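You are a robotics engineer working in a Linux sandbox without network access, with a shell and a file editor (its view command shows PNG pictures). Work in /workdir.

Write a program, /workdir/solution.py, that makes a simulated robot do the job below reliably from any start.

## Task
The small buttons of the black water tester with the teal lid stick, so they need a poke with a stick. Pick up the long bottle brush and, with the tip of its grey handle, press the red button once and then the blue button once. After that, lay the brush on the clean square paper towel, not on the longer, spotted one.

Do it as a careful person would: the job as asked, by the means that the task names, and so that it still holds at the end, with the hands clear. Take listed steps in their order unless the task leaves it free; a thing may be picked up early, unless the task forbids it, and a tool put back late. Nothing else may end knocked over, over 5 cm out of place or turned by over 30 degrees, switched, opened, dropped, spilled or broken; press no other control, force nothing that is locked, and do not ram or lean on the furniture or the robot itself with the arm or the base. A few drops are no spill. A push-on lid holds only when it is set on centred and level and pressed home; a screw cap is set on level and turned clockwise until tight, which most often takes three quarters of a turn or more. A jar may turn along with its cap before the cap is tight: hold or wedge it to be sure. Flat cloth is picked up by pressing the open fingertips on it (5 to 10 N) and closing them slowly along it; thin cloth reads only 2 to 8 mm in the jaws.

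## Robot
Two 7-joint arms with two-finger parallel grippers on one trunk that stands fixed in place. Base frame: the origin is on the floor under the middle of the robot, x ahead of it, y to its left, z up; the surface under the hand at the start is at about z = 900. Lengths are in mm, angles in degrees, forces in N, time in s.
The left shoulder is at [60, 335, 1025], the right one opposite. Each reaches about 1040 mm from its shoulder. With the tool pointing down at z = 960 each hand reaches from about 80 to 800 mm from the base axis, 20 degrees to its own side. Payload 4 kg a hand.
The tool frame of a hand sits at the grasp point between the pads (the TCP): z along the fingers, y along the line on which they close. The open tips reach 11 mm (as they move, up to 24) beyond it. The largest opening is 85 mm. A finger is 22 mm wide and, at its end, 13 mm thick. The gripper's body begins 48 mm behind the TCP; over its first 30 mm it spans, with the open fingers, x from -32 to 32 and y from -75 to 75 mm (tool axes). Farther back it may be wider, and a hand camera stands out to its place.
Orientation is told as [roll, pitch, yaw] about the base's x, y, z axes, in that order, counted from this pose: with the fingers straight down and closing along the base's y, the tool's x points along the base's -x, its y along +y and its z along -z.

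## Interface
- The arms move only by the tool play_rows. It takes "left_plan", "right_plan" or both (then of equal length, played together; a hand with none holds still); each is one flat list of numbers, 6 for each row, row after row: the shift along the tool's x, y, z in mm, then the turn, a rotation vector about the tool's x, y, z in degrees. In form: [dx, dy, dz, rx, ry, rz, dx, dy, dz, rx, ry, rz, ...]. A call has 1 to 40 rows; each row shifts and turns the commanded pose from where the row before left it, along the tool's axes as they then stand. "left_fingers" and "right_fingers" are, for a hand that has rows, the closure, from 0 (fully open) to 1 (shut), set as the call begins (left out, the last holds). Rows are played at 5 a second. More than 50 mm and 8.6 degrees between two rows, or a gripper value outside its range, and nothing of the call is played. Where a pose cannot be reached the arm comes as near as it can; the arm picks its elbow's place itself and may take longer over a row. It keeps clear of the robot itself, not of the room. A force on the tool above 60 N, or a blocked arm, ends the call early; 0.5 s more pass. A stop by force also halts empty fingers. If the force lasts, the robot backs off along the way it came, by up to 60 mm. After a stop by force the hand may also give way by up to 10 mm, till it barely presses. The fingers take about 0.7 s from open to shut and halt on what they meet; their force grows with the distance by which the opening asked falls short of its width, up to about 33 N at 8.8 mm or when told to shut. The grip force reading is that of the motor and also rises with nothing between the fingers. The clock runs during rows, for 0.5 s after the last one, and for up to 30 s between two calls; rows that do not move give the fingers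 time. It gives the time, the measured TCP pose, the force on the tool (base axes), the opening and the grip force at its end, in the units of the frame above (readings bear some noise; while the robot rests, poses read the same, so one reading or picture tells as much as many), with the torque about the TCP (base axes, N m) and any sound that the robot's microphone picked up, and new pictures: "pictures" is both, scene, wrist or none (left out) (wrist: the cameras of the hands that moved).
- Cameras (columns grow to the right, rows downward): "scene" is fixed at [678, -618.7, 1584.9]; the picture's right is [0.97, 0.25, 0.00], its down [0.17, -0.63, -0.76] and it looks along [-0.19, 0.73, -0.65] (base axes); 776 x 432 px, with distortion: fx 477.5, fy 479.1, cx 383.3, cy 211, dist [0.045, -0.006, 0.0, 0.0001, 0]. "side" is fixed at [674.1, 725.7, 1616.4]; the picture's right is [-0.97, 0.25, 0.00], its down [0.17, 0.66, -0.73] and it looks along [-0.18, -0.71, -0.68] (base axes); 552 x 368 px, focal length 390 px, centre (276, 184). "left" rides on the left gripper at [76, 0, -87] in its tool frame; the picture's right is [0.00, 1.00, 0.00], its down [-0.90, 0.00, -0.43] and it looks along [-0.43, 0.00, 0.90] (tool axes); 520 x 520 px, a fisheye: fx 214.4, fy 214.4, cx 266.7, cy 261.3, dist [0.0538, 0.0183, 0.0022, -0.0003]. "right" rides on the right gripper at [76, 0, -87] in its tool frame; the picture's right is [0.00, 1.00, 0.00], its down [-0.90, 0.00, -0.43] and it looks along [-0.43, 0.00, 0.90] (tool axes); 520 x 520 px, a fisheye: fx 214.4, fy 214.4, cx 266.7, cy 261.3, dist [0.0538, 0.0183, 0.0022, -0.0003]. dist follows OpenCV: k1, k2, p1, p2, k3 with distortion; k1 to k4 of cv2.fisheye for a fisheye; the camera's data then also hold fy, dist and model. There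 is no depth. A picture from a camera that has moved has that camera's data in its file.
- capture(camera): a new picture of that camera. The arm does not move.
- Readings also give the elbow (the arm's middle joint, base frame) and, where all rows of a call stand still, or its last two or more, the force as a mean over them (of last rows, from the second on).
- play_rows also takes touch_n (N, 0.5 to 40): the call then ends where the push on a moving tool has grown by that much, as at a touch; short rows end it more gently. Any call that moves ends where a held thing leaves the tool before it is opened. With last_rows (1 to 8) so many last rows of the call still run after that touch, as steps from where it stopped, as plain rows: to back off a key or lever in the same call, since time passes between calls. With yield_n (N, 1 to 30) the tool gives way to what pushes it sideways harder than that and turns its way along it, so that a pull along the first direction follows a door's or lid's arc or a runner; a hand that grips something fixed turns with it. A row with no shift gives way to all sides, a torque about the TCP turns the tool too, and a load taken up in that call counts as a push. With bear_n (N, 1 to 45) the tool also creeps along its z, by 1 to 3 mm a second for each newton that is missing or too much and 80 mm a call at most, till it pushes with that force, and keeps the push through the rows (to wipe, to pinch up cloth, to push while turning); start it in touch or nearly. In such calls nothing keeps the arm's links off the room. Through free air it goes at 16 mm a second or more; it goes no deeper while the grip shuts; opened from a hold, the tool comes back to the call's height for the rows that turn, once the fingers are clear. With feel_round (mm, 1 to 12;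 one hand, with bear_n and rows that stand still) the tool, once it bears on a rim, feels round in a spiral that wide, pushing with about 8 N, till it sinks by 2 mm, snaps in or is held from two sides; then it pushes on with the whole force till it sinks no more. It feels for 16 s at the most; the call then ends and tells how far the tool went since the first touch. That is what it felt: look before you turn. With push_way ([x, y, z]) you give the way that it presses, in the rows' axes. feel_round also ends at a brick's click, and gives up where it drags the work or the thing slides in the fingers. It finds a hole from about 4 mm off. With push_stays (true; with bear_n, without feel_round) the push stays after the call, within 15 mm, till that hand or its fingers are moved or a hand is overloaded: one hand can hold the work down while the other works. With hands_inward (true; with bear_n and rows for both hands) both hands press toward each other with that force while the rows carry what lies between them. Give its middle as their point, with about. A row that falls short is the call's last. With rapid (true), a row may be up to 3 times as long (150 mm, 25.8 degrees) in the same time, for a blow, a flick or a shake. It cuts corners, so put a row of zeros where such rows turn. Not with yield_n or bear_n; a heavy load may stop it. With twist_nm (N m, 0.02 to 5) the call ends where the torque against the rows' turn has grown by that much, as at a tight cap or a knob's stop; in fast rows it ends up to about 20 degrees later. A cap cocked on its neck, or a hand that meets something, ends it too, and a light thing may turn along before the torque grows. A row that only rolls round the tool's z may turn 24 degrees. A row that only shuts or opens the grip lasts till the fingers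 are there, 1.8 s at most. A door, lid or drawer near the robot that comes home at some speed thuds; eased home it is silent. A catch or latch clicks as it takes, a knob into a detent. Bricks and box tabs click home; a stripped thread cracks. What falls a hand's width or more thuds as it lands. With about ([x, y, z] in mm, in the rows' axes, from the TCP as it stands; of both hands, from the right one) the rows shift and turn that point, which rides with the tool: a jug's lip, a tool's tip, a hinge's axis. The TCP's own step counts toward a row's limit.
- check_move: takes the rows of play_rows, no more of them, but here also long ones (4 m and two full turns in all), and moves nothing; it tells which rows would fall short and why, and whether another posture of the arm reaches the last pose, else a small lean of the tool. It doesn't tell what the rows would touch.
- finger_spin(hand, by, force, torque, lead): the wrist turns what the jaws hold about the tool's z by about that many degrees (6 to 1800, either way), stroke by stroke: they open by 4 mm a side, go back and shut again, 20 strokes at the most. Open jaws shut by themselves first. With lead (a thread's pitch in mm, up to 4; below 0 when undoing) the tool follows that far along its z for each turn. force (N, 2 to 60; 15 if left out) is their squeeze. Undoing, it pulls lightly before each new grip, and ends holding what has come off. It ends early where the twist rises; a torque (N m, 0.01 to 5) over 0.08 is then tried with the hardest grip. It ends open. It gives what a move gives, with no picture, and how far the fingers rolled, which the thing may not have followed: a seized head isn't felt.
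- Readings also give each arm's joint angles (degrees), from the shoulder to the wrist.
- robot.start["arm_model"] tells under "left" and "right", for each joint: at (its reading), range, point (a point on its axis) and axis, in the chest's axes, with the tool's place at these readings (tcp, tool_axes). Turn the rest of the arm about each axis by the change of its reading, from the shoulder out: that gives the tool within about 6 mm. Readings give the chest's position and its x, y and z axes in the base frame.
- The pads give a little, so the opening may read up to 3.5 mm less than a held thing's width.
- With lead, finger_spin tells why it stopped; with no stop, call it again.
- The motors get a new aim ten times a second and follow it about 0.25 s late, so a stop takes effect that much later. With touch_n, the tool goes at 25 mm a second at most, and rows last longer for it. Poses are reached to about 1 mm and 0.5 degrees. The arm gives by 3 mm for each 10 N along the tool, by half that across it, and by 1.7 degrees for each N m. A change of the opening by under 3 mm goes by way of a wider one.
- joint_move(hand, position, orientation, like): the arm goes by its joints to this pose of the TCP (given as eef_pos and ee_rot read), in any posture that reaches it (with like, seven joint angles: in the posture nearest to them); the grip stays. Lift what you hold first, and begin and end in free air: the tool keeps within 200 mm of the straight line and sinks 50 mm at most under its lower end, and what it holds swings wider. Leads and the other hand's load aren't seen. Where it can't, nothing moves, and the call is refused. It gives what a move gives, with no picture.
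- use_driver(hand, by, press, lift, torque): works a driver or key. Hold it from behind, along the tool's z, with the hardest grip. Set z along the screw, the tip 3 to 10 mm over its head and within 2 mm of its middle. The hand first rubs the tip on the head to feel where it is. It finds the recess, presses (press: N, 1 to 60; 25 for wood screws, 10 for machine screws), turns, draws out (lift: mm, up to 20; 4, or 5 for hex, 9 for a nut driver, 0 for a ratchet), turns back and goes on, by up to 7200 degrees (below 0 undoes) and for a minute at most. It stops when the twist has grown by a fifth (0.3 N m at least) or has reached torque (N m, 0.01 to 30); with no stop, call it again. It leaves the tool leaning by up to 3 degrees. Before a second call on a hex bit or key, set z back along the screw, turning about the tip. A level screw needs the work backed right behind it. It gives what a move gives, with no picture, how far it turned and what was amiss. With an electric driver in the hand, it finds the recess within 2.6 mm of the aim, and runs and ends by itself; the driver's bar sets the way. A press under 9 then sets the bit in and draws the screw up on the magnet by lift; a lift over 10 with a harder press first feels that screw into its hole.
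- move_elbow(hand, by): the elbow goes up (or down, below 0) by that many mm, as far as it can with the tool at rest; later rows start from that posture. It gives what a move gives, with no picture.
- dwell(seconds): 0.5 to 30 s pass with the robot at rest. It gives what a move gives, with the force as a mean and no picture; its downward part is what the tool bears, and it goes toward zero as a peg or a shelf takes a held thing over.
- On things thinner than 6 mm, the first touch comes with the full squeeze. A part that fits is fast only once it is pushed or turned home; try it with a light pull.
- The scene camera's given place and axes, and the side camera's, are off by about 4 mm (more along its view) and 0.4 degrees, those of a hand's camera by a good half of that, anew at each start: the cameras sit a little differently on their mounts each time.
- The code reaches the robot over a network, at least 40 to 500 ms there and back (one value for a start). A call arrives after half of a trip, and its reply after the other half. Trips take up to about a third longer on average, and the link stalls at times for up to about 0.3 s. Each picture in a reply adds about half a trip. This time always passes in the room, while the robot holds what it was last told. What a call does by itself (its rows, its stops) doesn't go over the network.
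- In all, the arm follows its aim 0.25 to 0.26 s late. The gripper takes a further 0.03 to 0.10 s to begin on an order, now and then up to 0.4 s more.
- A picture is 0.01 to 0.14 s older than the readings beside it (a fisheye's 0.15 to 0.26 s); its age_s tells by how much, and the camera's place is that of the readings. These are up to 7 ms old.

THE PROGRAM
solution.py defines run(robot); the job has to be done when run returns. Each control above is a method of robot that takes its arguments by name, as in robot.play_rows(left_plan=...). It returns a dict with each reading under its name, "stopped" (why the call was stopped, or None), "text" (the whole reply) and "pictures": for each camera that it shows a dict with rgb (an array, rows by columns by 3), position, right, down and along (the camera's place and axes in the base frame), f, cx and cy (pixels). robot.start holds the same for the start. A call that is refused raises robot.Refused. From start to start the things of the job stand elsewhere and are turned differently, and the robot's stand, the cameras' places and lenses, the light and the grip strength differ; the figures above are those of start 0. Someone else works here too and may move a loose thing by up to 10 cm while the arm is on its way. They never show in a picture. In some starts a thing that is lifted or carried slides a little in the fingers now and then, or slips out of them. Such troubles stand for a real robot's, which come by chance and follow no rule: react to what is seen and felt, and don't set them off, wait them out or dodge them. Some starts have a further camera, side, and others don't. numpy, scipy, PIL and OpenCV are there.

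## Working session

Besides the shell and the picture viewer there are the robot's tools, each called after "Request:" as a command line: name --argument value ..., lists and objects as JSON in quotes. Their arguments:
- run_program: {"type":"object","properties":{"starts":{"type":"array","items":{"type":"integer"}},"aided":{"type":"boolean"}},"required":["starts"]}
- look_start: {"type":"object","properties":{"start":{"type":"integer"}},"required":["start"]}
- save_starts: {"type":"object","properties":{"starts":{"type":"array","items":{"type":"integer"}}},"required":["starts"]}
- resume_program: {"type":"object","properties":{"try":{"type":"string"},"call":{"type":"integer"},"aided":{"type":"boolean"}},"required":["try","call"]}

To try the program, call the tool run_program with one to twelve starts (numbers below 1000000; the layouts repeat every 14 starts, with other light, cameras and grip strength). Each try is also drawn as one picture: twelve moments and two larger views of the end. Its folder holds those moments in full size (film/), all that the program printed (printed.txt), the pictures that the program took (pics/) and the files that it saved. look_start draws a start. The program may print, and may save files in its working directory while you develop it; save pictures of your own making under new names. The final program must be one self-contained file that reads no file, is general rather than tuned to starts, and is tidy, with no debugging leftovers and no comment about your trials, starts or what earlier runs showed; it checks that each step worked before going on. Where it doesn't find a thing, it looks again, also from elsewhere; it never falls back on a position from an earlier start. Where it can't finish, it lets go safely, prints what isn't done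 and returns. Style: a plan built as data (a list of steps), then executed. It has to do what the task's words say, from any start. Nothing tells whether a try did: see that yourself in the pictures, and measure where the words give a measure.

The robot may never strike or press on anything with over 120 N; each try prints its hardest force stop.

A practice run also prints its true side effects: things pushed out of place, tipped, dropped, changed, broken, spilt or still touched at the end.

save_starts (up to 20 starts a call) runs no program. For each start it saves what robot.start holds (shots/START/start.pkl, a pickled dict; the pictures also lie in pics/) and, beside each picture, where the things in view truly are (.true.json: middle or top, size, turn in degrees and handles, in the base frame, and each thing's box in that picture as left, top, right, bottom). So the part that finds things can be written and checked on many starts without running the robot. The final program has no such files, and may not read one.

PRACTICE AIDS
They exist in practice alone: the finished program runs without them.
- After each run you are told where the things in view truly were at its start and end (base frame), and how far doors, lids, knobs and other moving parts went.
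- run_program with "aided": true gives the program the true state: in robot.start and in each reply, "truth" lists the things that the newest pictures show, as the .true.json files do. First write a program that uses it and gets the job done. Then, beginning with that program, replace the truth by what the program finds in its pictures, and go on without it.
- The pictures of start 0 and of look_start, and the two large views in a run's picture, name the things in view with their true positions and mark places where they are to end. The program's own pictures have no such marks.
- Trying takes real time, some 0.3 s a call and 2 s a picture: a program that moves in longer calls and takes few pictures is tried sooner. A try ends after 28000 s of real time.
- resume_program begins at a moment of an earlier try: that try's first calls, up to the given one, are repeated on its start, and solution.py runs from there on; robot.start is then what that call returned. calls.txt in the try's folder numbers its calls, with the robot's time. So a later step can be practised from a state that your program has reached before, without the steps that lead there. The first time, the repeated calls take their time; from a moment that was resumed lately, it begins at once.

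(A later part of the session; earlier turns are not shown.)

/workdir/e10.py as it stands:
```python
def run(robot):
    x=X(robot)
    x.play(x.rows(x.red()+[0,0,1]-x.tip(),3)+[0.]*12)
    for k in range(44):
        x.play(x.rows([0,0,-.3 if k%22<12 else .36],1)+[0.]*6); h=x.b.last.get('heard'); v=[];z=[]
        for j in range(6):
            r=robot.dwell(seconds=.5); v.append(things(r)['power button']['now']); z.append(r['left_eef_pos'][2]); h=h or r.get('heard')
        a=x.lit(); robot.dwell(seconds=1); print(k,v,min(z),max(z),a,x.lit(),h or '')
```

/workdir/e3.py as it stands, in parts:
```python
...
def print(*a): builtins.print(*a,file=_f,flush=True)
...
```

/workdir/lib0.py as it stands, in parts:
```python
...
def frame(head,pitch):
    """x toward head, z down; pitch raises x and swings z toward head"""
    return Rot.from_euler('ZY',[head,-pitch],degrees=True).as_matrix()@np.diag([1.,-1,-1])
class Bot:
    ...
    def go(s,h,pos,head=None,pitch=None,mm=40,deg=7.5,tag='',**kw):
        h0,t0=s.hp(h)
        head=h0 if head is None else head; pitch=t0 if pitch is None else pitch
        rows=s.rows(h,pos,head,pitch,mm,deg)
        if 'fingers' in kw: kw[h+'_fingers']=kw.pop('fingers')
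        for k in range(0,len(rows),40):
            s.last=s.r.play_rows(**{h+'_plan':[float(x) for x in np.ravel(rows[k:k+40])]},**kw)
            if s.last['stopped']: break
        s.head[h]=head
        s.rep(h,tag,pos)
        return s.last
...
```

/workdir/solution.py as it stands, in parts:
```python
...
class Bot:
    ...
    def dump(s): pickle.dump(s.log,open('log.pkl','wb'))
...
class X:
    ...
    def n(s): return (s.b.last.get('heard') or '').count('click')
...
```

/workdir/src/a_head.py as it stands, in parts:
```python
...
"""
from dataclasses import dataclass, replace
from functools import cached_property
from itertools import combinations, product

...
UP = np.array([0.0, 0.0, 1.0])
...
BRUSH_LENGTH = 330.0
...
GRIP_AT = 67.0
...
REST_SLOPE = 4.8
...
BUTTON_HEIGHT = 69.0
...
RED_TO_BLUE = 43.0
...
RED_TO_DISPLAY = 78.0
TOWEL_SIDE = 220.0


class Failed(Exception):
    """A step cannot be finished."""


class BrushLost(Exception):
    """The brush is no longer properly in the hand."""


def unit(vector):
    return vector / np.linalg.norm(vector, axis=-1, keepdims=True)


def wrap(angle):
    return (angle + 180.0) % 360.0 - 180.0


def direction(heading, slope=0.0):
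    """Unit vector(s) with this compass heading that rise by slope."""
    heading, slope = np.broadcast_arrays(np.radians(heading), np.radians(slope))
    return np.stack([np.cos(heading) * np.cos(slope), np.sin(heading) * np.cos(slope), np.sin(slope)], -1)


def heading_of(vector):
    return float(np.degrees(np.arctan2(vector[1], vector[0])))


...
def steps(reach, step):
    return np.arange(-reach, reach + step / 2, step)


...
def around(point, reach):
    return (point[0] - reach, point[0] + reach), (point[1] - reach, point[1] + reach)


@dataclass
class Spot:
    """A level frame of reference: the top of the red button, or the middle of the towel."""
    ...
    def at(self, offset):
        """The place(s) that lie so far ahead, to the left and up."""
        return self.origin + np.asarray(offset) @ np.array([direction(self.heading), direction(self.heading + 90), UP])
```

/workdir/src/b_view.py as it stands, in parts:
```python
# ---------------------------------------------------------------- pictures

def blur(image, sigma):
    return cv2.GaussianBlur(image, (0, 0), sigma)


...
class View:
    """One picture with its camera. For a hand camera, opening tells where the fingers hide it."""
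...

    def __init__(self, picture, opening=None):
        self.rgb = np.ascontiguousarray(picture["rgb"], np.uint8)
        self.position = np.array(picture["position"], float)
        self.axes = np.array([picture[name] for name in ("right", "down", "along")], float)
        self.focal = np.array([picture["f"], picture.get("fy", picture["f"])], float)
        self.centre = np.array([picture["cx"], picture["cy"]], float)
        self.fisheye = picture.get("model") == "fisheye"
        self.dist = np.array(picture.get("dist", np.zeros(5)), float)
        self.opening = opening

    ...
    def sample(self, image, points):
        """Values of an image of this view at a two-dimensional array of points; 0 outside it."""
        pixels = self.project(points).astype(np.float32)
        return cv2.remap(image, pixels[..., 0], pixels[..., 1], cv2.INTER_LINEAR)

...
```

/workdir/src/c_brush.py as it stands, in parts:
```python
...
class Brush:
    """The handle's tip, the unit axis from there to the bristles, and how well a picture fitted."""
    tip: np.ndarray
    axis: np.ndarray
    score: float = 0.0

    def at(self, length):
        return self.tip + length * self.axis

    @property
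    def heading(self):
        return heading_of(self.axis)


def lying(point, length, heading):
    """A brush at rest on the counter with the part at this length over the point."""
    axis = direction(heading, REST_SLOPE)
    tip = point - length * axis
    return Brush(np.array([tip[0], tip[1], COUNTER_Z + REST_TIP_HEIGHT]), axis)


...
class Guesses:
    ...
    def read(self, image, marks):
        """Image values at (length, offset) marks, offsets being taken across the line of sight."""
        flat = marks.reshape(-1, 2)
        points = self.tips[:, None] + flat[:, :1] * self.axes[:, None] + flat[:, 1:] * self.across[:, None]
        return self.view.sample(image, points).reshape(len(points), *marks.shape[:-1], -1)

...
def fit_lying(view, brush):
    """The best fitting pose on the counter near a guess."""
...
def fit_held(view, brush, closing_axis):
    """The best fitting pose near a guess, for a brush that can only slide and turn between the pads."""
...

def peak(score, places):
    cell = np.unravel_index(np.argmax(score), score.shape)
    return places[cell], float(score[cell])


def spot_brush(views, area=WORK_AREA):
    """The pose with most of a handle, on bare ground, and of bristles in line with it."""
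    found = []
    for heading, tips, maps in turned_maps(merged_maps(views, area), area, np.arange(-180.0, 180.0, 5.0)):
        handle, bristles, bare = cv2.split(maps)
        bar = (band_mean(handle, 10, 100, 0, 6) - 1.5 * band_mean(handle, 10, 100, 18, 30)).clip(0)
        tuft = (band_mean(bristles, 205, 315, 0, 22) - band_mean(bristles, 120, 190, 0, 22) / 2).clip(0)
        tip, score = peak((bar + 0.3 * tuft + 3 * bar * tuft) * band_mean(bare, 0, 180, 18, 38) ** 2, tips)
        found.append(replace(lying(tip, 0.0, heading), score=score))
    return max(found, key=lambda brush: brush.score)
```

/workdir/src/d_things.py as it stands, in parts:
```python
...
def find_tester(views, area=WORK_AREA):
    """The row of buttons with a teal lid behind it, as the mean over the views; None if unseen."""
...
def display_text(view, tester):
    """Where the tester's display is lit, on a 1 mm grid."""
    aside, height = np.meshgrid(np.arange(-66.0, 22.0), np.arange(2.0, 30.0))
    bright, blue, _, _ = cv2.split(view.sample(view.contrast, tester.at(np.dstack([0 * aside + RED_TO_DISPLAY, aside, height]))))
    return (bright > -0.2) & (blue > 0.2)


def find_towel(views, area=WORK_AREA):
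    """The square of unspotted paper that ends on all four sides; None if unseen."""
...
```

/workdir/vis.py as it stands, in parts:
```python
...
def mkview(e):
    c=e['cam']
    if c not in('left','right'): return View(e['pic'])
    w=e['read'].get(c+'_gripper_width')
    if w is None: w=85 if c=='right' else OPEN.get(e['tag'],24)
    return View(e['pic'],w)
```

```bash
cd /workdir && python - <<'E'
s=open('src/a_head.py').read()
a=s.index("class Failed"); b=s.index("def unit")
s=s[:a]+'''class Setback(Exception):
    """A step did not work; it may do so after a fresh look and a fresh grip."""


'''+s[b:]
s=s.replace("from itertools import combinations, product","from itertools import product")
open('src/a_head.py','w').write(s)

s=open('src/b_view.py').read()
s=s.replace('''    def __init__(self, picture, opening=None):''','''    def __init__(self, picture, opening=None, mount_offset=(0.0, 0.0, 0.0)):''')
s=s.replace('''        self.position = np.array(picture["position"], float)
        self.axes = np.array([picture[name] for name in ("right", "down", "along")], float)
''','''        self.axes = np.array([picture[name] for name in ("right", "down", "along")], float)
        self.tool_axes = self.axes.T @ self.CAMERA_AXES_IN_TOOL
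        self.position = picture["position"] + self.tool_axes @ mount_offset
''')
s=s.rstrip('\n')+'''


def mount_offset(view):
    """How far a hand camera sits from its nominal place, told by the light strips on the open fingers."""
    strip = blur(np.pad(np.ones((48, 20), np.float32), ((0, 12), (10, 10))), 2.0)
    ends = []
    for side in (-1, 1):
        y, z = np.meshgrid(side * STRIP_END[1] + steps(14.0, 0.25), STRIP_END[2] + np.arange(22.0, -13.0, -0.25))
        from_camera = np.dstack([np.full_like(y, STRIP_END[0]), y, z]) - view.CAMERA_IN_TOOL
        image = view.sample(view.tones, view.position + from_camera @ view.tool_axes.T)[..., 0]
        end, match = peak(cv2.matchTemplate(image, strip, cv2.TM_CCOEFF_NORMED), from_camera[48:, 20:])
        if match < 0.8:
            return np.zeros(3)
        ends.append(end)
    scale = 2 * STRIP_END[1] / (ends[1][1] - ends[0][1])
    return (STRIP_END[0], 0.0, STRIP_END[2]) - scale * np.mean(ends, 0) - view.CAMERA_IN_TOOL
'''
s=s.replace("# ---------------------------------------------------------------- pictures","\n\n# ---------------------------------------------------------------- pictures",1).lstrip('\n')
open('src/b_view.py','w').write(s)

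s=open('src/c_brush.py').read()
pk=s[s.index("def peak"):s.index("def spot_brush")]
s=s.replace(pk,'')
s=s.replace('''    @property
    def heading(self):
        return heading_of(self.axis)
''','''    @property
    def heading(self):
        return heading_of(self.axis)

    @property
    def middle(self):
        return self.at(BRUSH_LENGTH / 2)
''')
open('src/c_brush.py','w').write(s)
s=open('src/a_head.py').read()
s=s.replace("@dataclass\nclass Spot",pk.replace("places):\n",'places):\n    """The place with the highest score, and that score."""\n')+"@dataclass\nclass Spot")
s=s.replace("TOWEL_SIDE = 220.0\n","""TOWEL_SIDE = 220.0

# The robot.
SHOULDER = (60.0, 335.0, 1025.0)
SHOULDER_TO_WRIST = 695.0
WRIST_TO_TCP = 309.5
FULL_OPENING = 85.0
STRIP_END = (11.0, 47.4, -26.5)
""")
open('src/a_head.py','w').write(s)
E
cat > src/f_arm.py <<'E'
# ---------------------------------------------------------------- the arms

@dataclass
class Pose:
    """The TCP's place, the heading of the camera's side, and how far the fingers rise toward it."""
    position: np.ndarray
    heading: float
    pitch: float

    @property
    def axes(self):
        turn = Rotation.from_euler("ZY", [self.heading, -self.pitch], degrees=True)
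        return turn.as_matrix() @ np.diag([1.0, -1.0, -1.0])

    def backed(self, distance):
        return replace(self, position=self.position - distance * self.axes[:, 2])

    def raised(self, height):
        return replace(self, position=self.position + height * UP)


class Arm:
    """One arm. Its heading is counted on past 180, so that it tells how the wrist is wound."""

    LEVEL_TOOL = np.diag([-1.0, 1.0, -1.0])

    def __init__(self, robot, side):
        self.robot, self.side = robot, side
        self.outward = 1.0 if side == "left" else -1.0
        self.shoulder = np.multiply(SHOULDER, (1.0, self.outward, 1.0))
        self.held = None
        self._read(robot.start, -180.0 * self.outward)
        self.mount_offset = mount_offset(View(robot.start["pictures"][side]))

    def _read(self, reply, expected_heading):
        self.reply = reply
        self.opening = reply[self.side + "_gripper_width"]
        self.axes = Rotation.from_euler("xyz", reply[self.side + "_ee_rot"], degrees=True).as_matrix() @ self.LEVEL_TOOL
        self.pose = Pose(np.array(reply[self.side + "_eef_pos"], float),
                         expected_heading + wrap(heading_of(self.axes[:, 1]) + 90 - expected_heading),
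                         float(np.degrees(np.arctan2(self.axes[2, 0], -self.axes[2, 2]))))

    def look(self):
        return View(self.robot.capture(camera=self.side)["pictures"][self.side], self.opening, self.mount_offset)

    def rows_through(self, goals, pace, turn=7.5):
        """Rows that lead from here through the goals, each with the heading at which it ends."""
        position, axes, start, rows = self.pose.position, self.axes, self.pose, []
        for goal in goals:
            shift = goal.position - start.position
            swing, tilt = goal.heading - start.heading, goal.pitch - start.pitch
            count = int(max(np.linalg.norm(shift) / pace, np.hypot(swing, tilt) / turn)) + 1
            for part in np.arange(1, count + 1) / count:
                pose = Pose(start.position + part * shift, start.heading + part * swing, start.pitch + part * tilt)
                rotation = Rotation.from_matrix(axes.T @ pose.axes).as_rotvec(degrees=True)
                rows.append([*(pose.position - position) @ axes, *rotation])
                position, axes = pose.position, pose.axes
            start = goal
        return rows

    def play(self, rows, opening=None, **options):
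        """Play rows, 20 a call; False if they were stopped. Raises if the held brush is gone."""
        if opening is not None:
            options[self.side + "_fingers"] = 1.0 - opening / FULL_OPENING
        for first in range(0, len(rows), 20):
            plan = np.ravel(rows[first:first + 20]).tolist()
            self._read(self.robot.play_rows(**{self.side + "_plan": plan}, **options), self.pose.heading)
            if self.held is not None and not self.grips_handle:
                self.held = None
                raise Setback("the brush slipped out of the fingers")
            if self.reply["stopped"]:
                return False
        return True

    def move(self, *goals, pace=40.0, opening=None):
        """Go through the goals in free air and come to rest."""
        played = self.play(self.rows_through(goals, pace) + [[0.0] * 6], opening)
        if not played or np.linalg.norm(self.pose.position - goals[-1].position) > 12.0:
            raise Setback(f"the {self.side} arm did not get to its goal")

    def feel(self, goal, pace, force):
        """Go toward the goal till the tool touches something; gives the distance that is left."""
        self.play(self.rows_through([goal], pace), touch_n=force)
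        return np.linalg.norm(self.pose.position - goal.position)

    def set_opening(self, opening):
        self.play([[0.0] * 6] * 5, opening)

    def unwind_to(self, pose):
        """Go to a pose by the joints, into the posture with the elbow up and the wrist unwound."""
        orientation = Rotation.from_matrix(pose.axes @ self.LEVEL_TOOL).as_euler("xyz", degrees=True)
        reply = self.robot.joint_move(hand=self.side, position=pose.position.tolist(),
                                      orientation=orientation.tolist(), like=[19, -7, 0, 96, 0, 71, -9])
        self._read(reply, pose.heading)
        self.move(pose, opening=FULL_OPENING)

    def rise(self):
        self.play(self.rows_through([self.pose.raised(max(CLEAR_Z - self.pose.position[2], 0.0))], 30.0))

    def reaches(self, goals):
        wrists = np.array([goal.backed(WRIST_TO_TCP).position for goal in goals])
        if np.linalg.norm(wrists[-1] + 30.0 * UP - self.shoulder) > SHOULDER_TO_WRIST:
            return False
        plan = np.ravel(self.rows_through(goals, 100.0, 25.0)).tolist()
        return "every row is in reach" in self.robot.check_move(**{self.side + "_plan": plan})["text"]

    def grip_for(self, brush):
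        """A pose for gripping the lying brush that this arm reaches, or None."""
        for extra_turn, tilt in product((0.0, 360.0, -360.0), (16.0, 24.0, 8.0, 30.0)):
            grip = grip_pose(brush, brush.heading, tilt)
            neutral = heading_of(grip.backed(WRIST_TO_TCP).position - self.shoulder) + 10.0 * self.outward
            grip.heading = neutral + wrap(grip.heading - neutral) + extra_turn
            if abs(grip.heading - neutral) < 210.0 and self.reaches([grip.backed(HOVER), grip]):
                return grip
        return None

    @property
    def grips_handle(self):
        return 16.0 < self.opening < 30.0

    @property
    def brush(self):
        """Where the held brush is now."""
        return Brush(self.pose.position + self.axes @ self.held.tip, self.axes @ self.held.axis)

    def hold(self, brush):
        """Note how the brush sits in the hand; the pads keep it in the plane between them."""
        in_plane = self.axes * (1.0, 0.0, 1.0)
        self.held = Brush((brush.tip - self.pose.position) @ in_plane, unit(brush.axis @ in_plane))

    def posing(self, length, point, heading, slope):
        """The pose that puts the held brush's part at this length on the point."""
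        lean = np.degrees(np.arctan2(-self.held.axis[2], self.held.axis[0]))
        pose = Pose(point, heading, slope - lean)
        return replace(pose, position=point - pose.axes @ self.held.at(length))


def grip_pose(brush, near_heading, tilt):
    """The pose that takes a lying brush's handle between the fingertips, leaning toward the bristles."""
    pose = Pose(brush.at(GRIP_AT), near_heading + wrap(brush.heading - near_heading), -tilt)
    return pose.backed(GRIP_DEPTH / np.cos(np.radians(tilt)))
E
cat > src/g_job.py <<'E'
# ---------------------------------------------------------------- the job

# Pairs of poses (left, right) from which the hand cameras search the counter, tried in turn.
LOOKOUTS = [[Pose(np.array(position), heading, pitch) for position, heading, pitch in pair] for pair in (
    (((370.0, 200.0, 1170.0), 0.0, 30.0), ((370.0, -200.0, 1170.0), 15.0, 30.0)),
    (((450.0, 430.0, 1190.0), -25.0, 30.0), ((440.0, 0.0, 1170.0), 10.0, 25.0)),
    (((440.0, 60.0, 1170.0), -10.0, 35.0), ((400.0, -380.0, 1190.0), 30.0, 25.0)),
)]
PARKED = {"left": Pose(np.array([330.0, 520.0, 1200.0]), -45.0, 45.0),
          "right": Pose(np.array([330.0, -480.0, 1200.0]), 45.0, 45.0)}

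# Places in the tester's frame.
BUTTONS = {"red": (0.0, 0.0, 0.0), "blue": (0.0, RED_TO_BLUE, 0.0)}
OPEN_COUNTER = (-270.0, 10.0, -BUTTON_HEIGHT)
TIP_WAITS = (-140.0, 70.0, 50.0)
CAMERA_WATCHES = (-75.0, -160.0, 85.0)
PRESS_HEADING = -10.0


class Job:
    """What is known of the room, and the actions that the plan's steps are made of."""

    def __init__(self, robot):
        self.robot = robot
        self.left, self.right = self.arms = Arm(robot, "left"), Arm(robot, "right")
        self.brush = self.tester = self.towel = None
        self.done = set()

    def look(self):
        fixed = [name for name in self.robot.start["pictures"] if name not in ("left", "right")]
        return ([arm.look() for arm in self.arms]
                + [View(self.robot.capture(camera=name)["pictures"][name]) for name in fixed])

    def views_from_lookouts(self):
        """The pictures taken so far, after each further pair of lookouts."""
        views = []
        for poses in LOOKOUTS:
            inward_moves_last = sorted(zip(self.arms, poses),
                                       key=lambda pair: pair[0].outward * (pair[0].pose.position - pair[1].position)[1])
            for arm, pose in inward_moves_last:
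                arm.unwind_to(pose)
            views += self.look()
            yield views

    def survey(self):
        for views in self.views_from_lookouts():
            self.tester = self.tester or find_tester(views)
            self.towel = self.towel or find_towel(views)
            self.brush = spot_brush(views)
            if self.tester and self.towel and self.brush.score > 1.15:
                return
        seen = {"tester": self.tester, "clean towel": self.towel, "brush": self.brush.score > 0.5}
        if not all(seen.values()):
            raise Setback("cannot find the " + " and the ".join(name for name in seen if not seen[name]))

    def take_brush(self):
        """Pick the brush up with the left hand; if that cannot reach it, the right brings it nearer first."""
        self.right.move(PARKED["right"])
        grip = self.left.grip_for(self.brush)
        if grip is None:
            self.left.move(PARKED["left"])
            self.pick_up(self.right, self.right.grip_for(self.brush))
            self.put_aside(self.right)
            self.right.move(PARKED["right"])
            grip = self.left.grip_for(self.brush)
        self.pick_up(self.left, grip)

    def track_brush(self, arm, tolerance):
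        """See with a hand's camera that the brush still lies where it did, and refine its pose."""
        seen = fit_lying(arm.look(), self.brush)
        shift = seen.at(GRIP_AT) - self.brush.at(GRIP_AT)
        moved = np.abs([shift @ direction(self.brush.heading + turn) for turn in (0.0, 90.0)])
        if seen.score < 0.45 or np.any(moved > tolerance):
            raise Setback("the brush is not where it was seen")
        self.brush = seen

    def pick_up(self, arm, grip):
        if grip is None:
            raise Setback("the brush is out of reach")
        arm.move(grip.backed(HOVER))
        self.track_brush(arm, (35.0, 16.0))
        grip = grip_pose(self.brush, grip.heading, -grip.pitch)
        arm.move(grip.backed(55.0), pace=20.0, opening=63.0)
        self.track_brush(arm, (16.0, 7.0))
        grip = grip_pose(self.brush, grip.heading, -grip.pitch)
        if arm.feel(grip, 15.0, 6.0) > 6.0:
            raise Setback("something is in the way of the fingers")
        self.track_brush(arm, (16.0, 7.0))
        arm.set_opening(0.0)
        if not arm.grips_handle:
            raise Setback("the fingers missed the handle")
        arm.hold(self.brush)
        arm.move(arm.pose.raised(25.0), self.carrying(arm, self.tester.at(OPEN_COUNTER), grip.heading), pace=25.0)

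    @staticmethod
    def carrying(arm, place, heading):
        """The pose that carries the brush over a place, clear of what stands on the counter."""
        return arm.posing(BRUSH_LENGTH / 2, place + CARRY_HEIGHT * UP, heading, 15.0)

    @staticmethod
    def laying(arm, place, heading):
        """The pose in which the brush rests with its middle on a place."""
        return arm.posing(0.0, lying(place, BRUSH_LENGTH / 2, heading).tip, heading, REST_SLOPE)

    def set_down(self, arm, pose):
        arm.move(pose.raised(35.0), pace=25.0)
        arm.feel(pose.raised(-5.0), 2.5, 3.0)
        self.brush = lying(arm.brush.at(GRIP_AT), GRIP_AT, arm.pose.heading)
        arm.held = None
        arm.set_opening(47.0)
        arm.move(arm.pose.backed(60.0), replace(arm.pose.raised(190.0), pitch=0.0), pace=30.0)

    def put_aside(self, arm):
        """Lay the brush on the open counter before the tester."""
        place, heading = self.tester.at(OPEN_COUNTER), self.tester.heading + 90.0
        arm.move(self.carrying(arm, place, arm.pose.heading), self.carrying(arm, place, heading))
        self.set_down(arm, self.laying(arm, place, heading))

    def pointing(self, offset):
        """The left hand's pose with the brush upright and its tip at this place of the tester."""
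        return self.left.posing(0.0, self.tester.at(offset), self.tester.heading + PRESS_HEADING, 90.0)

    def face_tester(self):
        """Stand the brush upright before the tester, and locate the buttons from close by."""
        self.left.move(self.carrying(self.left, self.tester.at(OPEN_COUNTER), self.tester.heading + PRESS_HEADING),
                       self.pointing(TIP_WAITS))
        for height in (0.0, 25.0):
            self.right.move(Pose(self.tester.at(CAMERA_WATCHES) + height * UP, self.tester.heading + 58.0, 73.0))
            seen = find_tester([self.right.look()], around(self.tester.origin, 200.0))
            if seen:
                self.tester = seen
                return
        self.tester = None
        raise Setback("the buttons are not where they were seen")

    def measure_hold(self, view):
        """Learn from a picture how the brush now sits in the left hand; False if it is not seen."""
        seen = fit_held(view, self.left.brush, self.left.axes[:, 1])
        if seen.score > 0.6:
            self.left.hold(seen)
        return seen.score > 0.6

    def aim(self, button, height):
        """Bring the tip to this height over a button, as seen by the right hand's camera."""
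        place = np.add(BUTTONS[button], height * UP)
        for _ in range(4):
            self.left.move(self.pointing(place), pace=25.0)
            view = self.right.look()
            if not self.measure_hold(view):
                raise Setback("the handle is not seen over the button")
            if np.linalg.norm(self.left.brush.tip - self.tester.at(place)) < 2.0 + height / 10:
                return view
        raise Setback("the tip does not stay over the button")

    def press(self, button):
        """One brisk, short stroke. It is repeated only if there was no click and the display stayed the same."""
        self.aim(button, 30.0)
        for depth in (9.0, 11.0, 13.0):
            before = display_text(self.aim(button, 5.0), self.tester)
            stroke = self.left.brush.tip[2] - self.tester.origin[2] + depth
            try:
                self.left.play([[*-stroke * self.left.axes[2], 0.0, 0.0, 0.0]] + [[0.0] * 6] * 2)
            finally:
                clicked = "click" in (self.left.reply.get("heard") or "")
                if clicked:
                    self.done.add(button)
            self.left.move(self.pointing(np.add(BUTTONS[button], 25.0 * UP)), pace=18.0)
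            changed = np.count_nonzero(display_text(self.right.look(), self.tester) ^ before) > 60
            if clicked and not changed:
                print(f"The {button} button clicked, but the display did not change.")
            if clicked or changed:
                self.done.add(button)
                return
        raise Setback(f"the {button} button does not respond")

    def leave_tester(self):
        self.left.move(self.pointing(TIP_WAITS))

    def lay_on_towel(self):
        """Lay the brush along the towel's diagonal, as it is longer than the towel's side."""
        self.right.move(Pose(self.towel.origin + (-140.0, -300.0, 190.0), 58.0, 55.0))
        for _ in range(3):
            heading = self.towel.heading - 45.0
            self.left.move(self.carrying(self.left, self.towel.origin, heading))
            views = self.look()
            earlier, self.towel = self.towel, find_towel(views)
            if self.towel is None:
                raise Setback("the clean towel is not where it was seen")
            if np.linalg.norm(self.towel.origin - earlier.origin) < 20.0:
                break
        self.measure_hold(views[1])
        self.set_down(self.left, self.laying(self.left, self.towel.origin, heading))

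    def check_towel(self):
        """With the hands clear, see that the brush lies on the towel."""
        for views in self.views_from_lookouts():
            brush = spot_brush(views, around(self.towel.origin, 300.0))
            if brush.score > 0.5:
                break
        if brush.score <= 0.5 or np.linalg.norm((brush.middle - self.towel.origin)[:2]) > 45.0:
            raise Setback("the brush is not on the towel")
        self.done.add("towel")

    def let_go(self):
        """Put down what is held and raise both hands."""
        for arm in self.arms:
            with suppress(Setback, self.robot.Refused):
                arm.rise()
        for arm in self.arms:
            with suppress(Setback, self.robot.Refused):
                if arm.held is not None:
                    self.put_aside(arm)


# ---------------------------------------------------------------- the plan

@dataclass
class Step:
    """An action, and the goal for whose sake it is done; once that is reached, the step is skipped."""
    goal: str
    action: Callable
    arguments: tuple = ()


GOALS = {"red": "press the red button",
         "blue": "press the blue button",
         "towel": "lay the brush on the clean towel"}

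PLAN = [
    Step("towel", Job.survey),
    Step("towel", Job.take_brush),
    Step("blue", Job.face_tester),
    Step("red", Job.press, ("red",)),
    Step("blue", Job.press, ("blue",)),
    Step("towel", Job.lay_on_towel),
    Step("towel", Job.check_towel),
]


def run(robot):
    job = Job(robot)
    for _ in range(ATTEMPTS):
        try:
            for step in PLAN:
                if step.goal not in job.done:
                    step.action(job, *step.arguments)
            print("Done: both buttons are pressed and the brush lies on the clean towel.")
            return
        except (Setback, robot.Refused) as setback:
            print(f"Setback: {setback}.")
            job.let_go()
    print("Not done: " + "; ".join(text for goal, text in GOALS.items() if goal not in job.done) + ".")
E
grep -n "Refused" -r runs/*/printed.txt | head -3
```

```text
runs/014_start4/printed.txt:28:    raise Refused(got["refused"])
runs/014_start4/printed.txt:29:Refused: row 1 steps farther than a row can; nothing moved
runs/015_start4/printed.txt:28:    raise Refused(got["refused"])
```

```bash
cd /workdir && python - <<'E'
s=open('src/a_head.py').read()
s=s.replace("from dataclasses import","from collections.abc import Callable\nfrom contextlib import suppress\nfrom dataclasses import")
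s=s.replace("STRIP_END = (11.0, 47.4, -26.5)\n","""STRIP_END = (11.0, 47.4, -26.5)
GRIP_DEPTH = 13.2
HOVER = 130.0
CARRY_Z = 1040.0
CLEAR_Z = 1110.0
ATTEMPTS = 8
""")
open('src/a_head.py','w').write(s)

s=open('src/f_arm.py').read()
s=s.replace("        self.held = None\n        self._read(robot.start","        self.held, self.clicks = None, 0\n        self._read(robot.start")
s=s.replace("        self.reply = reply\n","")
s=s.replace('''            self._read(self.robot.play_rows(**{self.side + "_plan": plan}, **options), self.pose.heading)
''','''            reply = self.robot.play_rows(**{self.side + "_plan": plan}, **options)
            self._read(reply, self.pose.heading)
            self.clicks += (reply.get("heard") or "").count("click")
''').replace('if self.reply["stopped"]','if reply["stopped"]')
s=s.replace('"""Rows that lead from here through the goals, each with the heading at which it ends."""','"""Rows of at most pace mm and turn degrees that lead from here through the goals."""')
a=s.index("    def rise"); b=s.index("    def grip_for")
s=s[:a]+'''    def withdraw(self):
        """Open an empty hand and take it up and toward the shoulder."""
        if self.opening < RELEASE_OPENING - 5.0:
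            self.set_opening(RELEASE_OPENING)
        height = max(CLEAR_Z - self.pose.position[2], 0.0)
        way = UP + 0.5 * unit((self.shoulder - self.pose.position) * (1.0, 1.0, 0.0))
        self.play(self.rows_through([self.pose.raised(height / 4),
                                     replace(self.pose, position=self.pose.position + height * way)], 30.0))

    def reaches(self, grip):
        """Whether a grip and the way to it are in reach, with some room to lift."""
        if np.linalg.norm(grip.backed(WRIST_TO_TCP).raised(30.0).position - self.shoulder) > SHOULDER_TO_WRIST:
            return False
        plan = np.ravel(self.rows_through([grip.backed(HOVER), grip], 100.0, 25.0)).tolist()
        return "every row is in reach" in self.robot.check_move(**{self.side + "_plan": plan})["text"]

'''+s[b:]
s=s.replace("self.reaches([grip.backed(HOVER), grip])","self.reaches(grip)")
s+='''

def carry_pose(place, heading, pitch):
    """The pose that carries the brush's middle over a place, clear of what stands on the counter."""
    position = place - (BRUSH_LENGTH / 2 - GRIP_AT) * direction(heading)
    return Pose(np.array([position[0], position[1], CARRY_Z]), heading, pitch)
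'''
open('src/f_arm.py','w').write(s)
s=open('src/a_head.py').read()
s=s.replace("FULL_OPENING = 85.0\n","FULL_OPENING = 85.0\nRELEASE_OPENING = 47.0\n")
open('src/a_head.py','w').write(s)
E
cat > src/g_job.py <<'E'
# ---------------------------------------------------------------- the job

# Pairs of poses (left, right) from which the hand cameras search the counter, tried in turn.
LOOKOUTS = [[Pose(np.array(position), heading, pitch) for position, heading, pitch in pair] for pair in (
    (((370.0, 200.0, 1170.0), 0.0, 30.0), ((370.0, -200.0, 1170.0), 15.0, 30.0)),
    (((450.0, 430.0, 1190.0), -25.0, 30.0), ((440.0, 0.0, 1170.0), 10.0, 25.0)),
    (((440.0, 60.0, 1170.0), -10.0, 35.0), ((400.0, -380.0, 1190.0), 30.0, 25.0)),
)]
LEFT_PARKED = Pose(np.array([330.0, 520.0, 1200.0]), -45.0, 45.0)
RIGHT_PARKED = Pose(np.array([330.0, -480.0, 1200.0]), 45.0, 45.0)

# Places and headings in the tester's frame.
BUTTONS = {"red": (0.0, 0.0, 0.0), "blue": (0.0, RED_TO_BLUE, 0.0)}
OPEN_COUNTER = (-280.0, 15.0, -BUTTON_HEIGHT)
TIP_WAITS = (-140.0, 70.0, 50.0)
CAMERA_WATCHES = (-75.0, -160.0, 85.0)
PRESS_HEADING = -10.0
WATCH_HEADING = 58.0


class Job:
    """What is known of the room, and the actions that the plan's steps are made of."""

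    def __init__(self, robot):
        self.robot = robot
        self.left, self.right = self.arms = Arm(robot, "left"), Arm(robot, "right")
        self.brush = self.tester = self.towel = None
        self.done = set()

    def look(self):
        """A view from each camera: left hand, right hand, then the fixed ones."""
        fixed = [name for name in self.robot.start["pictures"] if name not in ("left", "right")]
        return ([arm.look() for arm in self.arms]
                + [View(self.robot.capture(camera=name)["pictures"][name]) for name in fixed])

    def views_from_lookouts(self):
        """The pictures taken so far, after each further pair of lookouts."""
        views = []
        for poses in LOOKOUTS:
            inward = [arm.outward * (arm.pose.position - pose.position)[1] for arm, pose in zip(self.arms, poses)]
            for index in np.argsort(inward):
                self.arms[index].unwind_to(poses[index])
            views += self.look()
            yield views

    def survey(self):
        for views in self.views_from_lookouts():
            tester, towel, self.brush = find_tester(views), find_towel(views), spot_brush(views)
            self.tester, self.towel = tester or self.tester, towel or self.towel
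            if tester and towel and self.brush.score > 1.15:
                return
        seen = {"tester": self.tester, "clean towel": self.towel, "brush": self.brush.score > 0.5}
        if not all(seen.values()):
            raise Setback("cannot find the " + " and the ".join(name for name in seen if not seen[name]))

    def take_brush(self):
        """Pick the brush up with the left hand; where that cannot reach, the right brings it nearer first."""
        self.right.move(RIGHT_PARKED)
        grip = self.left.grip_for(self.brush)
        if grip is None:
            self.left.move(LEFT_PARKED)
            self.pick_up(self.right, self.right.grip_for(self.brush))
            nearer = 0.4 * self.brush.middle + 0.6 * self.tester.at(OPEN_COUNTER)
            self.set_down(self.right, nearer, self.right.pose.heading)
            self.right.move(RIGHT_PARKED)
            grip = self.left.grip_for(self.brush)
        self.pick_up(self.left, grip)
        self.left.move(carry_pose(self.tester.at(OPEN_COUNTER), grip.heading, grip.pitch), self.ready(), pace=30.0)

    def track_brush(self, arm, tolerance):
        """See with a hand's camera that the brush still lies where it did, and refine its pose."""
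        seen = fit_lying(arm.look(), self.brush)
        shift = seen.at(GRIP_AT) - self.brush.at(GRIP_AT)
        moved = np.abs([shift @ direction(self.brush.heading + turn) for turn in (0.0, 90.0)])
        if seen.score < 0.45 or np.any(moved > tolerance):
            raise Setback("the brush is not where it was seen")
        self.brush = seen

    def pick_up(self, arm, grip):
        if grip is None:
            raise Setback("the brush is out of reach")
        arm.move(grip.backed(HOVER))
        self.track_brush(arm, (35.0, 16.0))
        grip = grip_pose(self.brush, grip.heading, -grip.pitch)
        arm.move(grip.backed(55.0), pace=20.0, opening=63.0)
        self.track_brush(arm, (16.0, 7.0))
        grip = grip_pose(self.brush, grip.heading, -grip.pitch)
        if arm.feel(grip, 15.0, 6.0) > 6.0:
            raise Setback("something is in the way of the fingers")
        self.track_brush(arm, (16.0, 7.0))
        arm.set_opening(0.0)
        if not arm.grips_handle:
            raise Setback("the fingers missed the handle")
        arm.hold(self.brush)
        arm.move(arm.pose.raised(30.0), pace=12.0)

    def set_down(self, arm, place, heading):
        """Lower the brush, with its middle over a place, till it touches; let go and withdraw."""
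        rest = arm.posing(0.0, lying(place, BRUSH_LENGTH / 2, heading).tip, heading, REST_SLOPE)
        arm.move(rest.raised(35.0), pace=25.0)
        arm.feel(rest.raised(-5.0), 2.5, 3.0)
        self.brush = lying(arm.brush.at(GRIP_AT), GRIP_AT, arm.pose.heading)
        arm.held = None
        arm.withdraw()

    def ready(self):
        """The left hand's pose over the open counter, turned for pressing."""
        return carry_pose(self.tester.at(OPEN_COUNTER), self.tester.heading + PRESS_HEADING, 0.0)

    def pointing(self, offset):
        """The left hand's pose with the brush upright and its tip at this place of the tester."""
        return self.left.posing(0.0, self.tester.at(offset), self.tester.heading + PRESS_HEADING, 90.0)

    def face_tester(self):
        """Stand the brush upright before the tester, and locate the buttons from close by."""
        self.left.move(self.pointing(TIP_WAITS))
        for height in (0.0, 30.0):
            self.right.move(Pose(self.tester.at(CAMERA_WATCHES) + height * UP, self.tester.heading + WATCH_HEADING, 73.0))
            seen = find_tester([self.right.look()], around(self.tester.origin, 200.0))
            if seen:
                self.tester = seen
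                return
        raise Setback("the buttons are not where they were seen")

    def measure_hold(self, view):
        """Learn from a picture how the brush now sits in the left hand; False if it is not seen."""
        seen = fit_held(view, self.left.brush, self.left.axes[:, 1])
        if seen.score > 0.6:
            self.left.hold(seen)
        return seen.score > 0.6

    def aim(self, button, height):
        """Bring the tip to this height over a button; gives the right hand's view of it there."""
        place = np.add(BUTTONS[button], height * UP)
        for _ in range(4):
            self.left.move(self.pointing(place), pace=25.0)
            view = self.right.look()
            if not self.measure_hold(view):
                raise Setback("the handle is not seen over the button")
            if np.linalg.norm(self.left.brush.tip - self.tester.at(place)) < 2.0 + height / 10:
                return view
        raise Setback("the tip does not stay over the button")

    def press(self, button):
        """One short, brisk stroke. It is repeated only if nothing clicked and the display stayed the same."""
        self.aim(button, 30.0)
        for depth in (9.0, 11.0, 13.0):
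            text, clicks = display_text(self.aim(button, 5.0), self.tester), self.left.clicks
            stroke = self.left.brush.tip[2] - self.tester.origin[2] + depth
            try:
                self.left.play([[*-stroke * self.left.axes[2], 0.0, 0.0, 0.0], STILL, STILL])
                self.left.move(self.pointing(np.add(BUTTONS[button], 25.0 * UP)), pace=18.0)
            finally:
                if self.left.clicks > clicks:
                    self.done.add(button)
            if np.count_nonzero(display_text(self.right.look(), self.tester) ^ text) > 60:
                self.done.add(button)
                return
            if button in self.done:
                print(f"The {button} button clicked, but the display did not change.")
                return
        raise Setback(f"the {button} button does not respond")

    def lay_on_towel(self):
        """Lay the brush along the towel's diagonal, as it is longer than the towel's side."""
        for _ in range(3):
            self.left.move(carry_pose(self.towel.origin, self.towel.heading - 45.0, 0.0))
            self.right.move(Pose(self.towel.origin + (-140.0, -290.0, 200.0), 60.0, 55.0))
            views = self.look()
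            towel = find_towel(views, around(self.towel.origin, 320.0))
            if towel is None:
                raise Setback("the clean towel is not where it was seen")
            moved, self.towel = np.linalg.norm(towel.origin - self.towel.origin), towel
            if moved < 20.0:
                break
        self.measure_hold(views[1])
        self.set_down(self.left, self.towel.origin, self.towel.heading - 45.0)

    def check_towel(self):
        """With the hands clear, see that the brush lies on the towel."""
        for views in self.views_from_lookouts():
            brush = spot_brush(views, around(self.towel.origin, 300.0))
            if brush.score > 0.5:
                break
        if brush.score <= 0.5 or np.linalg.norm((brush.middle - self.towel.origin)[:2]) > 45.0:
            raise Setback("the brush is not on the towel")
        self.done.add("towel")

    def let_go(self):
        """Put the brush, if it is still held, on the open counter, and withdraw both hands."""
        with suppress(Setback, self.robot.Refused):
            if self.left.held is not None:
                self.right.move(RIGHT_PARKED)
                self.left.move(self.left.pose.raised(20.0), self.ready())
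        for arm in self.arms:
            with suppress(Setback, self.robot.Refused):
                if arm.held is not None:
                    self.set_down(arm, arm.brush.middle, arm.pose.heading)
            with suppress(Setback, self.robot.Refused):
                if arm.held is None:
                    arm.withdraw()


# ---------------------------------------------------------------- the plan

@dataclass
class Step:
    """An action, and the goal for whose sake it is done; once that is reached, the step is skipped."""
    goal: str
    action: Callable
    arguments: tuple = ()


GOALS = {"red": "press the red button",
         "blue": "press the blue button",
         "towel": "lay the brush on the clean towel"}

PLAN = [
    Step("towel", Job.survey),
    Step("towel", Job.take_brush),
    Step("blue", Job.face_tester),
    Step("red", Job.press, ("red",)),
    Step("blue", Job.press, ("blue",)),
    Step("towel", Job.lay_on_towel),
    Step("towel", Job.check_towel),
]


def run(robot):
    job = Job(robot)
    for _ in range(ATTEMPTS):
        try:
            for step in PLAN:
                if step.goal not in job.done:
                    step.action(job, *step.arguments)
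            print("Done: both buttons are pressed and the brush lies on the clean towel.")
            return
        except (Setback, robot.Refused) as setback:
            print(f"Setback: {setback}.")
            job.let_go()
    print("Not done: " + "; ".join(text for goal, text in GOALS.items() if goal not in job.done) + ".")
E
sed -i 's/\[\[0.0\] \* 6\]/[STILL]/; s/^class Arm:/class Arm:/' src/f_arm.py
python - <<'E'
s=open('/workdir/src/f_arm.py').read()
s=s.replace("@dataclass\nclass Pose","STILL = [0.0] * 6\n\n\n@dataclass\nclass Pose")
open('/workdir/src/f_arm.py','w').write(s)
E
cat > shim.py <<'E'
import sys as _sys, pickle as _pickle, time as _time, builtins as _b
_dev=open('dev.txt','w'); _LOG=[]; _T={}; _S=dict(job=None,clock=0,read={})
def _d(*a): _b.print(*a,file=_dev,flush=True)
def print(*a): _b.print(*a); _d('>>>',*a)
def _where():
    f=_sys._getframe(2); n=[]
    while f:
        if isinstance(f.f_locals.get('self'),Job) and f.f_code.co_name not in('look','views_from_lookouts','<listcomp>','<genexpr>'): n.append(f.f_code.co_name)
        f=f.f_back
    return '.'.join(n[::-1])
def _things(r):
    tr=r.get('truth') or []; tr=tr['things'] if isinstance(tr,dict) else tr
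    return {t['name']:t for t in tr}
class _Robot:
    def __init__(s,r): s.r=r; s.start=r.start; s.Refused=r.Refused; _T.update(_things(r.start)); _S['read']={k:v for k,v in r.start.items() if k not in('pictures','truth','arm_model')}
    def __getattr__(s,name):
        def call(**kw):
            w=_where()
            try: r=getattr(s.r,name)(**kw)
            except s.r.Refused as e: _d('REFUSED',w,name,e); raise
            if name=='capture':
                c=kw['camera']; _T.update(_things(r)); _LOG.append(dict(tag=w,cam=c,pic=r['pictures'][c],truth=r.get('truth'),read=_S['read'],cpu=_time.process_time()))
            elif name=='check_move': _d('    check',r['text'][:200])
            else:
                _S['read']={k:v for k,v in r.items() if k not in('pictures','truth')}
                h=kw.get('hand') or ('left' if 'left_plan' in kw else 'right')
                _d(f"[{r['clock']}] {w} {name[:5]} {h[0]} n={len(kw.get(h+'_plan',[]))//6} p={np.round(r[h+'_eef_pos']).astype(int)} F={r[h+'_force']} w={r[h+'_gripper_width']} q={np.round(r[h+'_joint angles']).astype(int)} {r.get('heard') or ''} {(r['stopped'] or '')[:90]}")
            return r
        return call
def _true_brush():
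    t=_T.get('bottle brush')
    if not t: return None
    h=np.array(t['handles'][0]); d=unit(np.array(t['centre'])-h)
    if t['tilt']<3: d=direction(t['yaw'],4.8)
    elif _S['job'].left.held is not None: d=Rotation.from_rotvec(-_S['job'].left.axes[:,1]*np.radians(4.5)).apply(d)
    return Brush(h-52*d,d)
def _wrap(name):
    f=globals()[name]
    def g(*a,**k):
        t0=_time.process_time(); r=f(*a,**k); s=''
        if isinstance(r,Brush):
            s=f'score {r.score:.2f} tip {r.tip.round(1)} hd {r.heading:.0f}'; t=_true_brush()
            if name!='spot_brush': s+=f' shift {(r.tip-a[1].tip).round(1)} {np.degrees(np.arccos(min(1,r.axis@a[1].axis))):.1f}'
            if t: s+=f' ERR {(r.tip-t.tip).round(1)} {np.degrees(np.arccos(min(1,r.axis@t.axis))):.1f}'
        elif isinstance(r,Spot):
            s=f'score {r.score:.2f} at {r.origin.round(1)} hd {r.heading:.1f}'
            t=_T.get('power button' if name=='find_tester' else 'spare paper towel')
            if t: s+=f" ERR {(r.origin-(t['handles'][0] if name=='find_tester' else t['centre'])).round(1)}"
        elif name=='display_text': s=f'lit {r.sum()}'
        else: s=str(None if r is None else np.round(r,1))
        _d(f'    #{len(_LOG)-1} {name} {s} ({_time.process_time()-t0:.1f}s)'); return r
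    globals()[name]=g
for _n in('spot_brush','fit_lying','fit_held','find_tester','find_towel','display_text','mount_offset'): _wrap(_n)
_init=Job.__init__
def _init2(s,r): _S['job']=s; _init(s,r)
Job.__init__=_init2
_run=run
def run(robot):
    for c,p in robot.start['pictures'].items(): _LOG.append(dict(tag='start',cam=c,pic=p,truth=robot.start.get('truth'),read={k:v for k,v in robot.start.items() if k not in('pictures','truth')}))
    try: _run(_Robot(robot))
    finally: _pickle.dump(_LOG,open('log.pkl','wb'))
E
cat > build.py <<'E'
import sys,glob
s='\n\n\n'.join(open(f).read().strip('\n') for f in sorted(glob.glob('/workdir/src/*.py')))+'\n'
for extra in sys.argv[1:]: s+='\n\n'+open(extra).read()
open('/workdir/solution.py','w').write(s); compile(s,'solution.py','exec')
E
python build.py shim.py; wc -l solution.py; python -m pyflakes solution.py 2>&1 | head; df -h /workdir | tail -1
```

```text
959 solution.py
python3.13: No module named pyflakes
/dev/vda        252G  2.8G   79G   4% /
```

Request:
run_program --starts '[0,1]' --aided true

```text
start 0: the program ran to its end; ended at 335 s after 141 calls; force stops 0; side effects: none; picture: runs/020_start0/film.png
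truly, at the start (base frame, mm): bottle brush middle [493.0, -115.0, 932.0], turned 119.0 degrees; power button middle [830.0, 105.0, 966.0], slid to -0.0 (shut 0.0, open 3.0); zero button middle [830.0, 148.0, 966.0], slid to -0.0 (shut 0.0, open 3.0); spare paper towel middle [500.0, 400.0, 900.0]; chlorine comparator middle [678.0, 504.0, 947.0], turned -96.0 degrees
truly, at the end (base frame, mm): bottle brush middle [498.0, 397.0, 933.0], turned -47.0 degrees; power button middle [830.0, 105.0, 966.0], slid to -0.0 (shut 0.0, open 3.0); zero button middle [830.0, 148.0, 966.0], slid to -0.0 (shut 0.0, open 3.0); spare paper towel middle [500.0, 400.0, 900.0]; chlorine tablet middle [682.0, -286.0, 911.0], turned -90.0 degrees; tablet tub middle [710.0, -286.0, 930.0], turned -90.0 degrees; chlorine tablet middle [710.0, -258.0, 911.0], turned -90.0 degrees; chlorine tablet middle [710.0, -314.0, 911.0], turned -90.0 degrees; pool thermometer middle [730.0, -156.0, 907.0], turned -70.0 degrees
truly, parts that move: power button slides from 0 (shut) to 3 (open) mm: -0 at the start, -0 to 3 on the way, -0 at the end; zero button slides from 0 (shut) to 3 (open) mm: -0 at the start, -0 to 3 on the way, -0 at the end; read button slides from 0 (shut) to 3 (open) mm: -0 at the start, -0 to -0 on the way, -0 at the end; photometer lid turns from 0 (shut) to 88 (open) degrees: -0 at the start, -0 to -0 on the way, -0 at the end; left test bench cupboard door turns from 0 (shut) to 94 (open) degrees: 0 at the start, 0 to 0 on the way, 0 at the end
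Setback: the tip does not stay over the button.
Setback: the tip does not stay over the button.
Done: both buttons are pressed and the brush lies on the clean towel.

start 1: the program ran to its end; ended at 500 s after 267 calls; force stops 0; side effects: none; picture: runs/020_start1/film.png
truly, at the start (base frame, mm): bottle brush middle [490.0, 163.0, 932.0], turned 175.0 degrees; power button middle [830.0, 105.0, 966.0], slid to -0.0 (shut 0.0, open 3.0); zero button middle [830.0, 148.0, 966.0], slid to -0.0 (shut 0.0, open 3.0); spare paper towel middle [500.0, 400.0, 900.0]; pool thermometer middle [793.0, -100.0, 907.0], turned -70.0 degrees; read button middle [830.0, 55.0, 966.0], slid to -0.0 (shut 0.0, open 3.0); chlorine tablet middle [745.0, -230.0, 911.0], turned -90.0 degrees; tablet tub middle [773.0, -230.0, 930.0], turned -90.0 degrees
truly, at the end (base frame, mm): bottle brush middle [547.0, 116.0, 931.0], turned -13.0 degrees; power button middle [830.0, 105.0, 966.0], slid to -0.0 (shut 0.0, open 3.0); zero button middle [830.0, 148.0, 966.0], slid to -0.0 (shut 0.0, open 3.0); spare paper towel middle [500.0, 400.0, 900.0]
truly, parts that move: power button slides from 0 (shut) to 3 (open) mm: -0 at the start, -0 to 3 on the way, -0 at the end; zero button slides from 0 (shut) to 3 (open) mm: -0 at the start, -0 to 3 on the way, -0 at the end; read button slides from 0 (shut) to 3 (open) mm: -0 at the start, -0 to -0 on the way, -0 at the end; photometer lid turns from 0 (shut) to 88 (open) degrees: -0 at the start, -0 to -0 on the way, -0 at the end; right test bench cupboard door turns from 0 (shut) to 94 (open) degrees: 0 at the start, 0 to 0 on the way, 0 at the end
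Setback: the brush is not where it was seen.
Setback: the clean towel is not where it was seen.
Setback: the clean towel is not where it was seen.
Setback: the clean towel is not where it was seen.
Setback: the clean towel is not where it was seen.
Setback: the clean towel is not where it was seen.
Setback: the clean towel is not where it was seen.
Setback: the clean towel is not where it was seen.
Not done: lay the brush on the clean towel.
```

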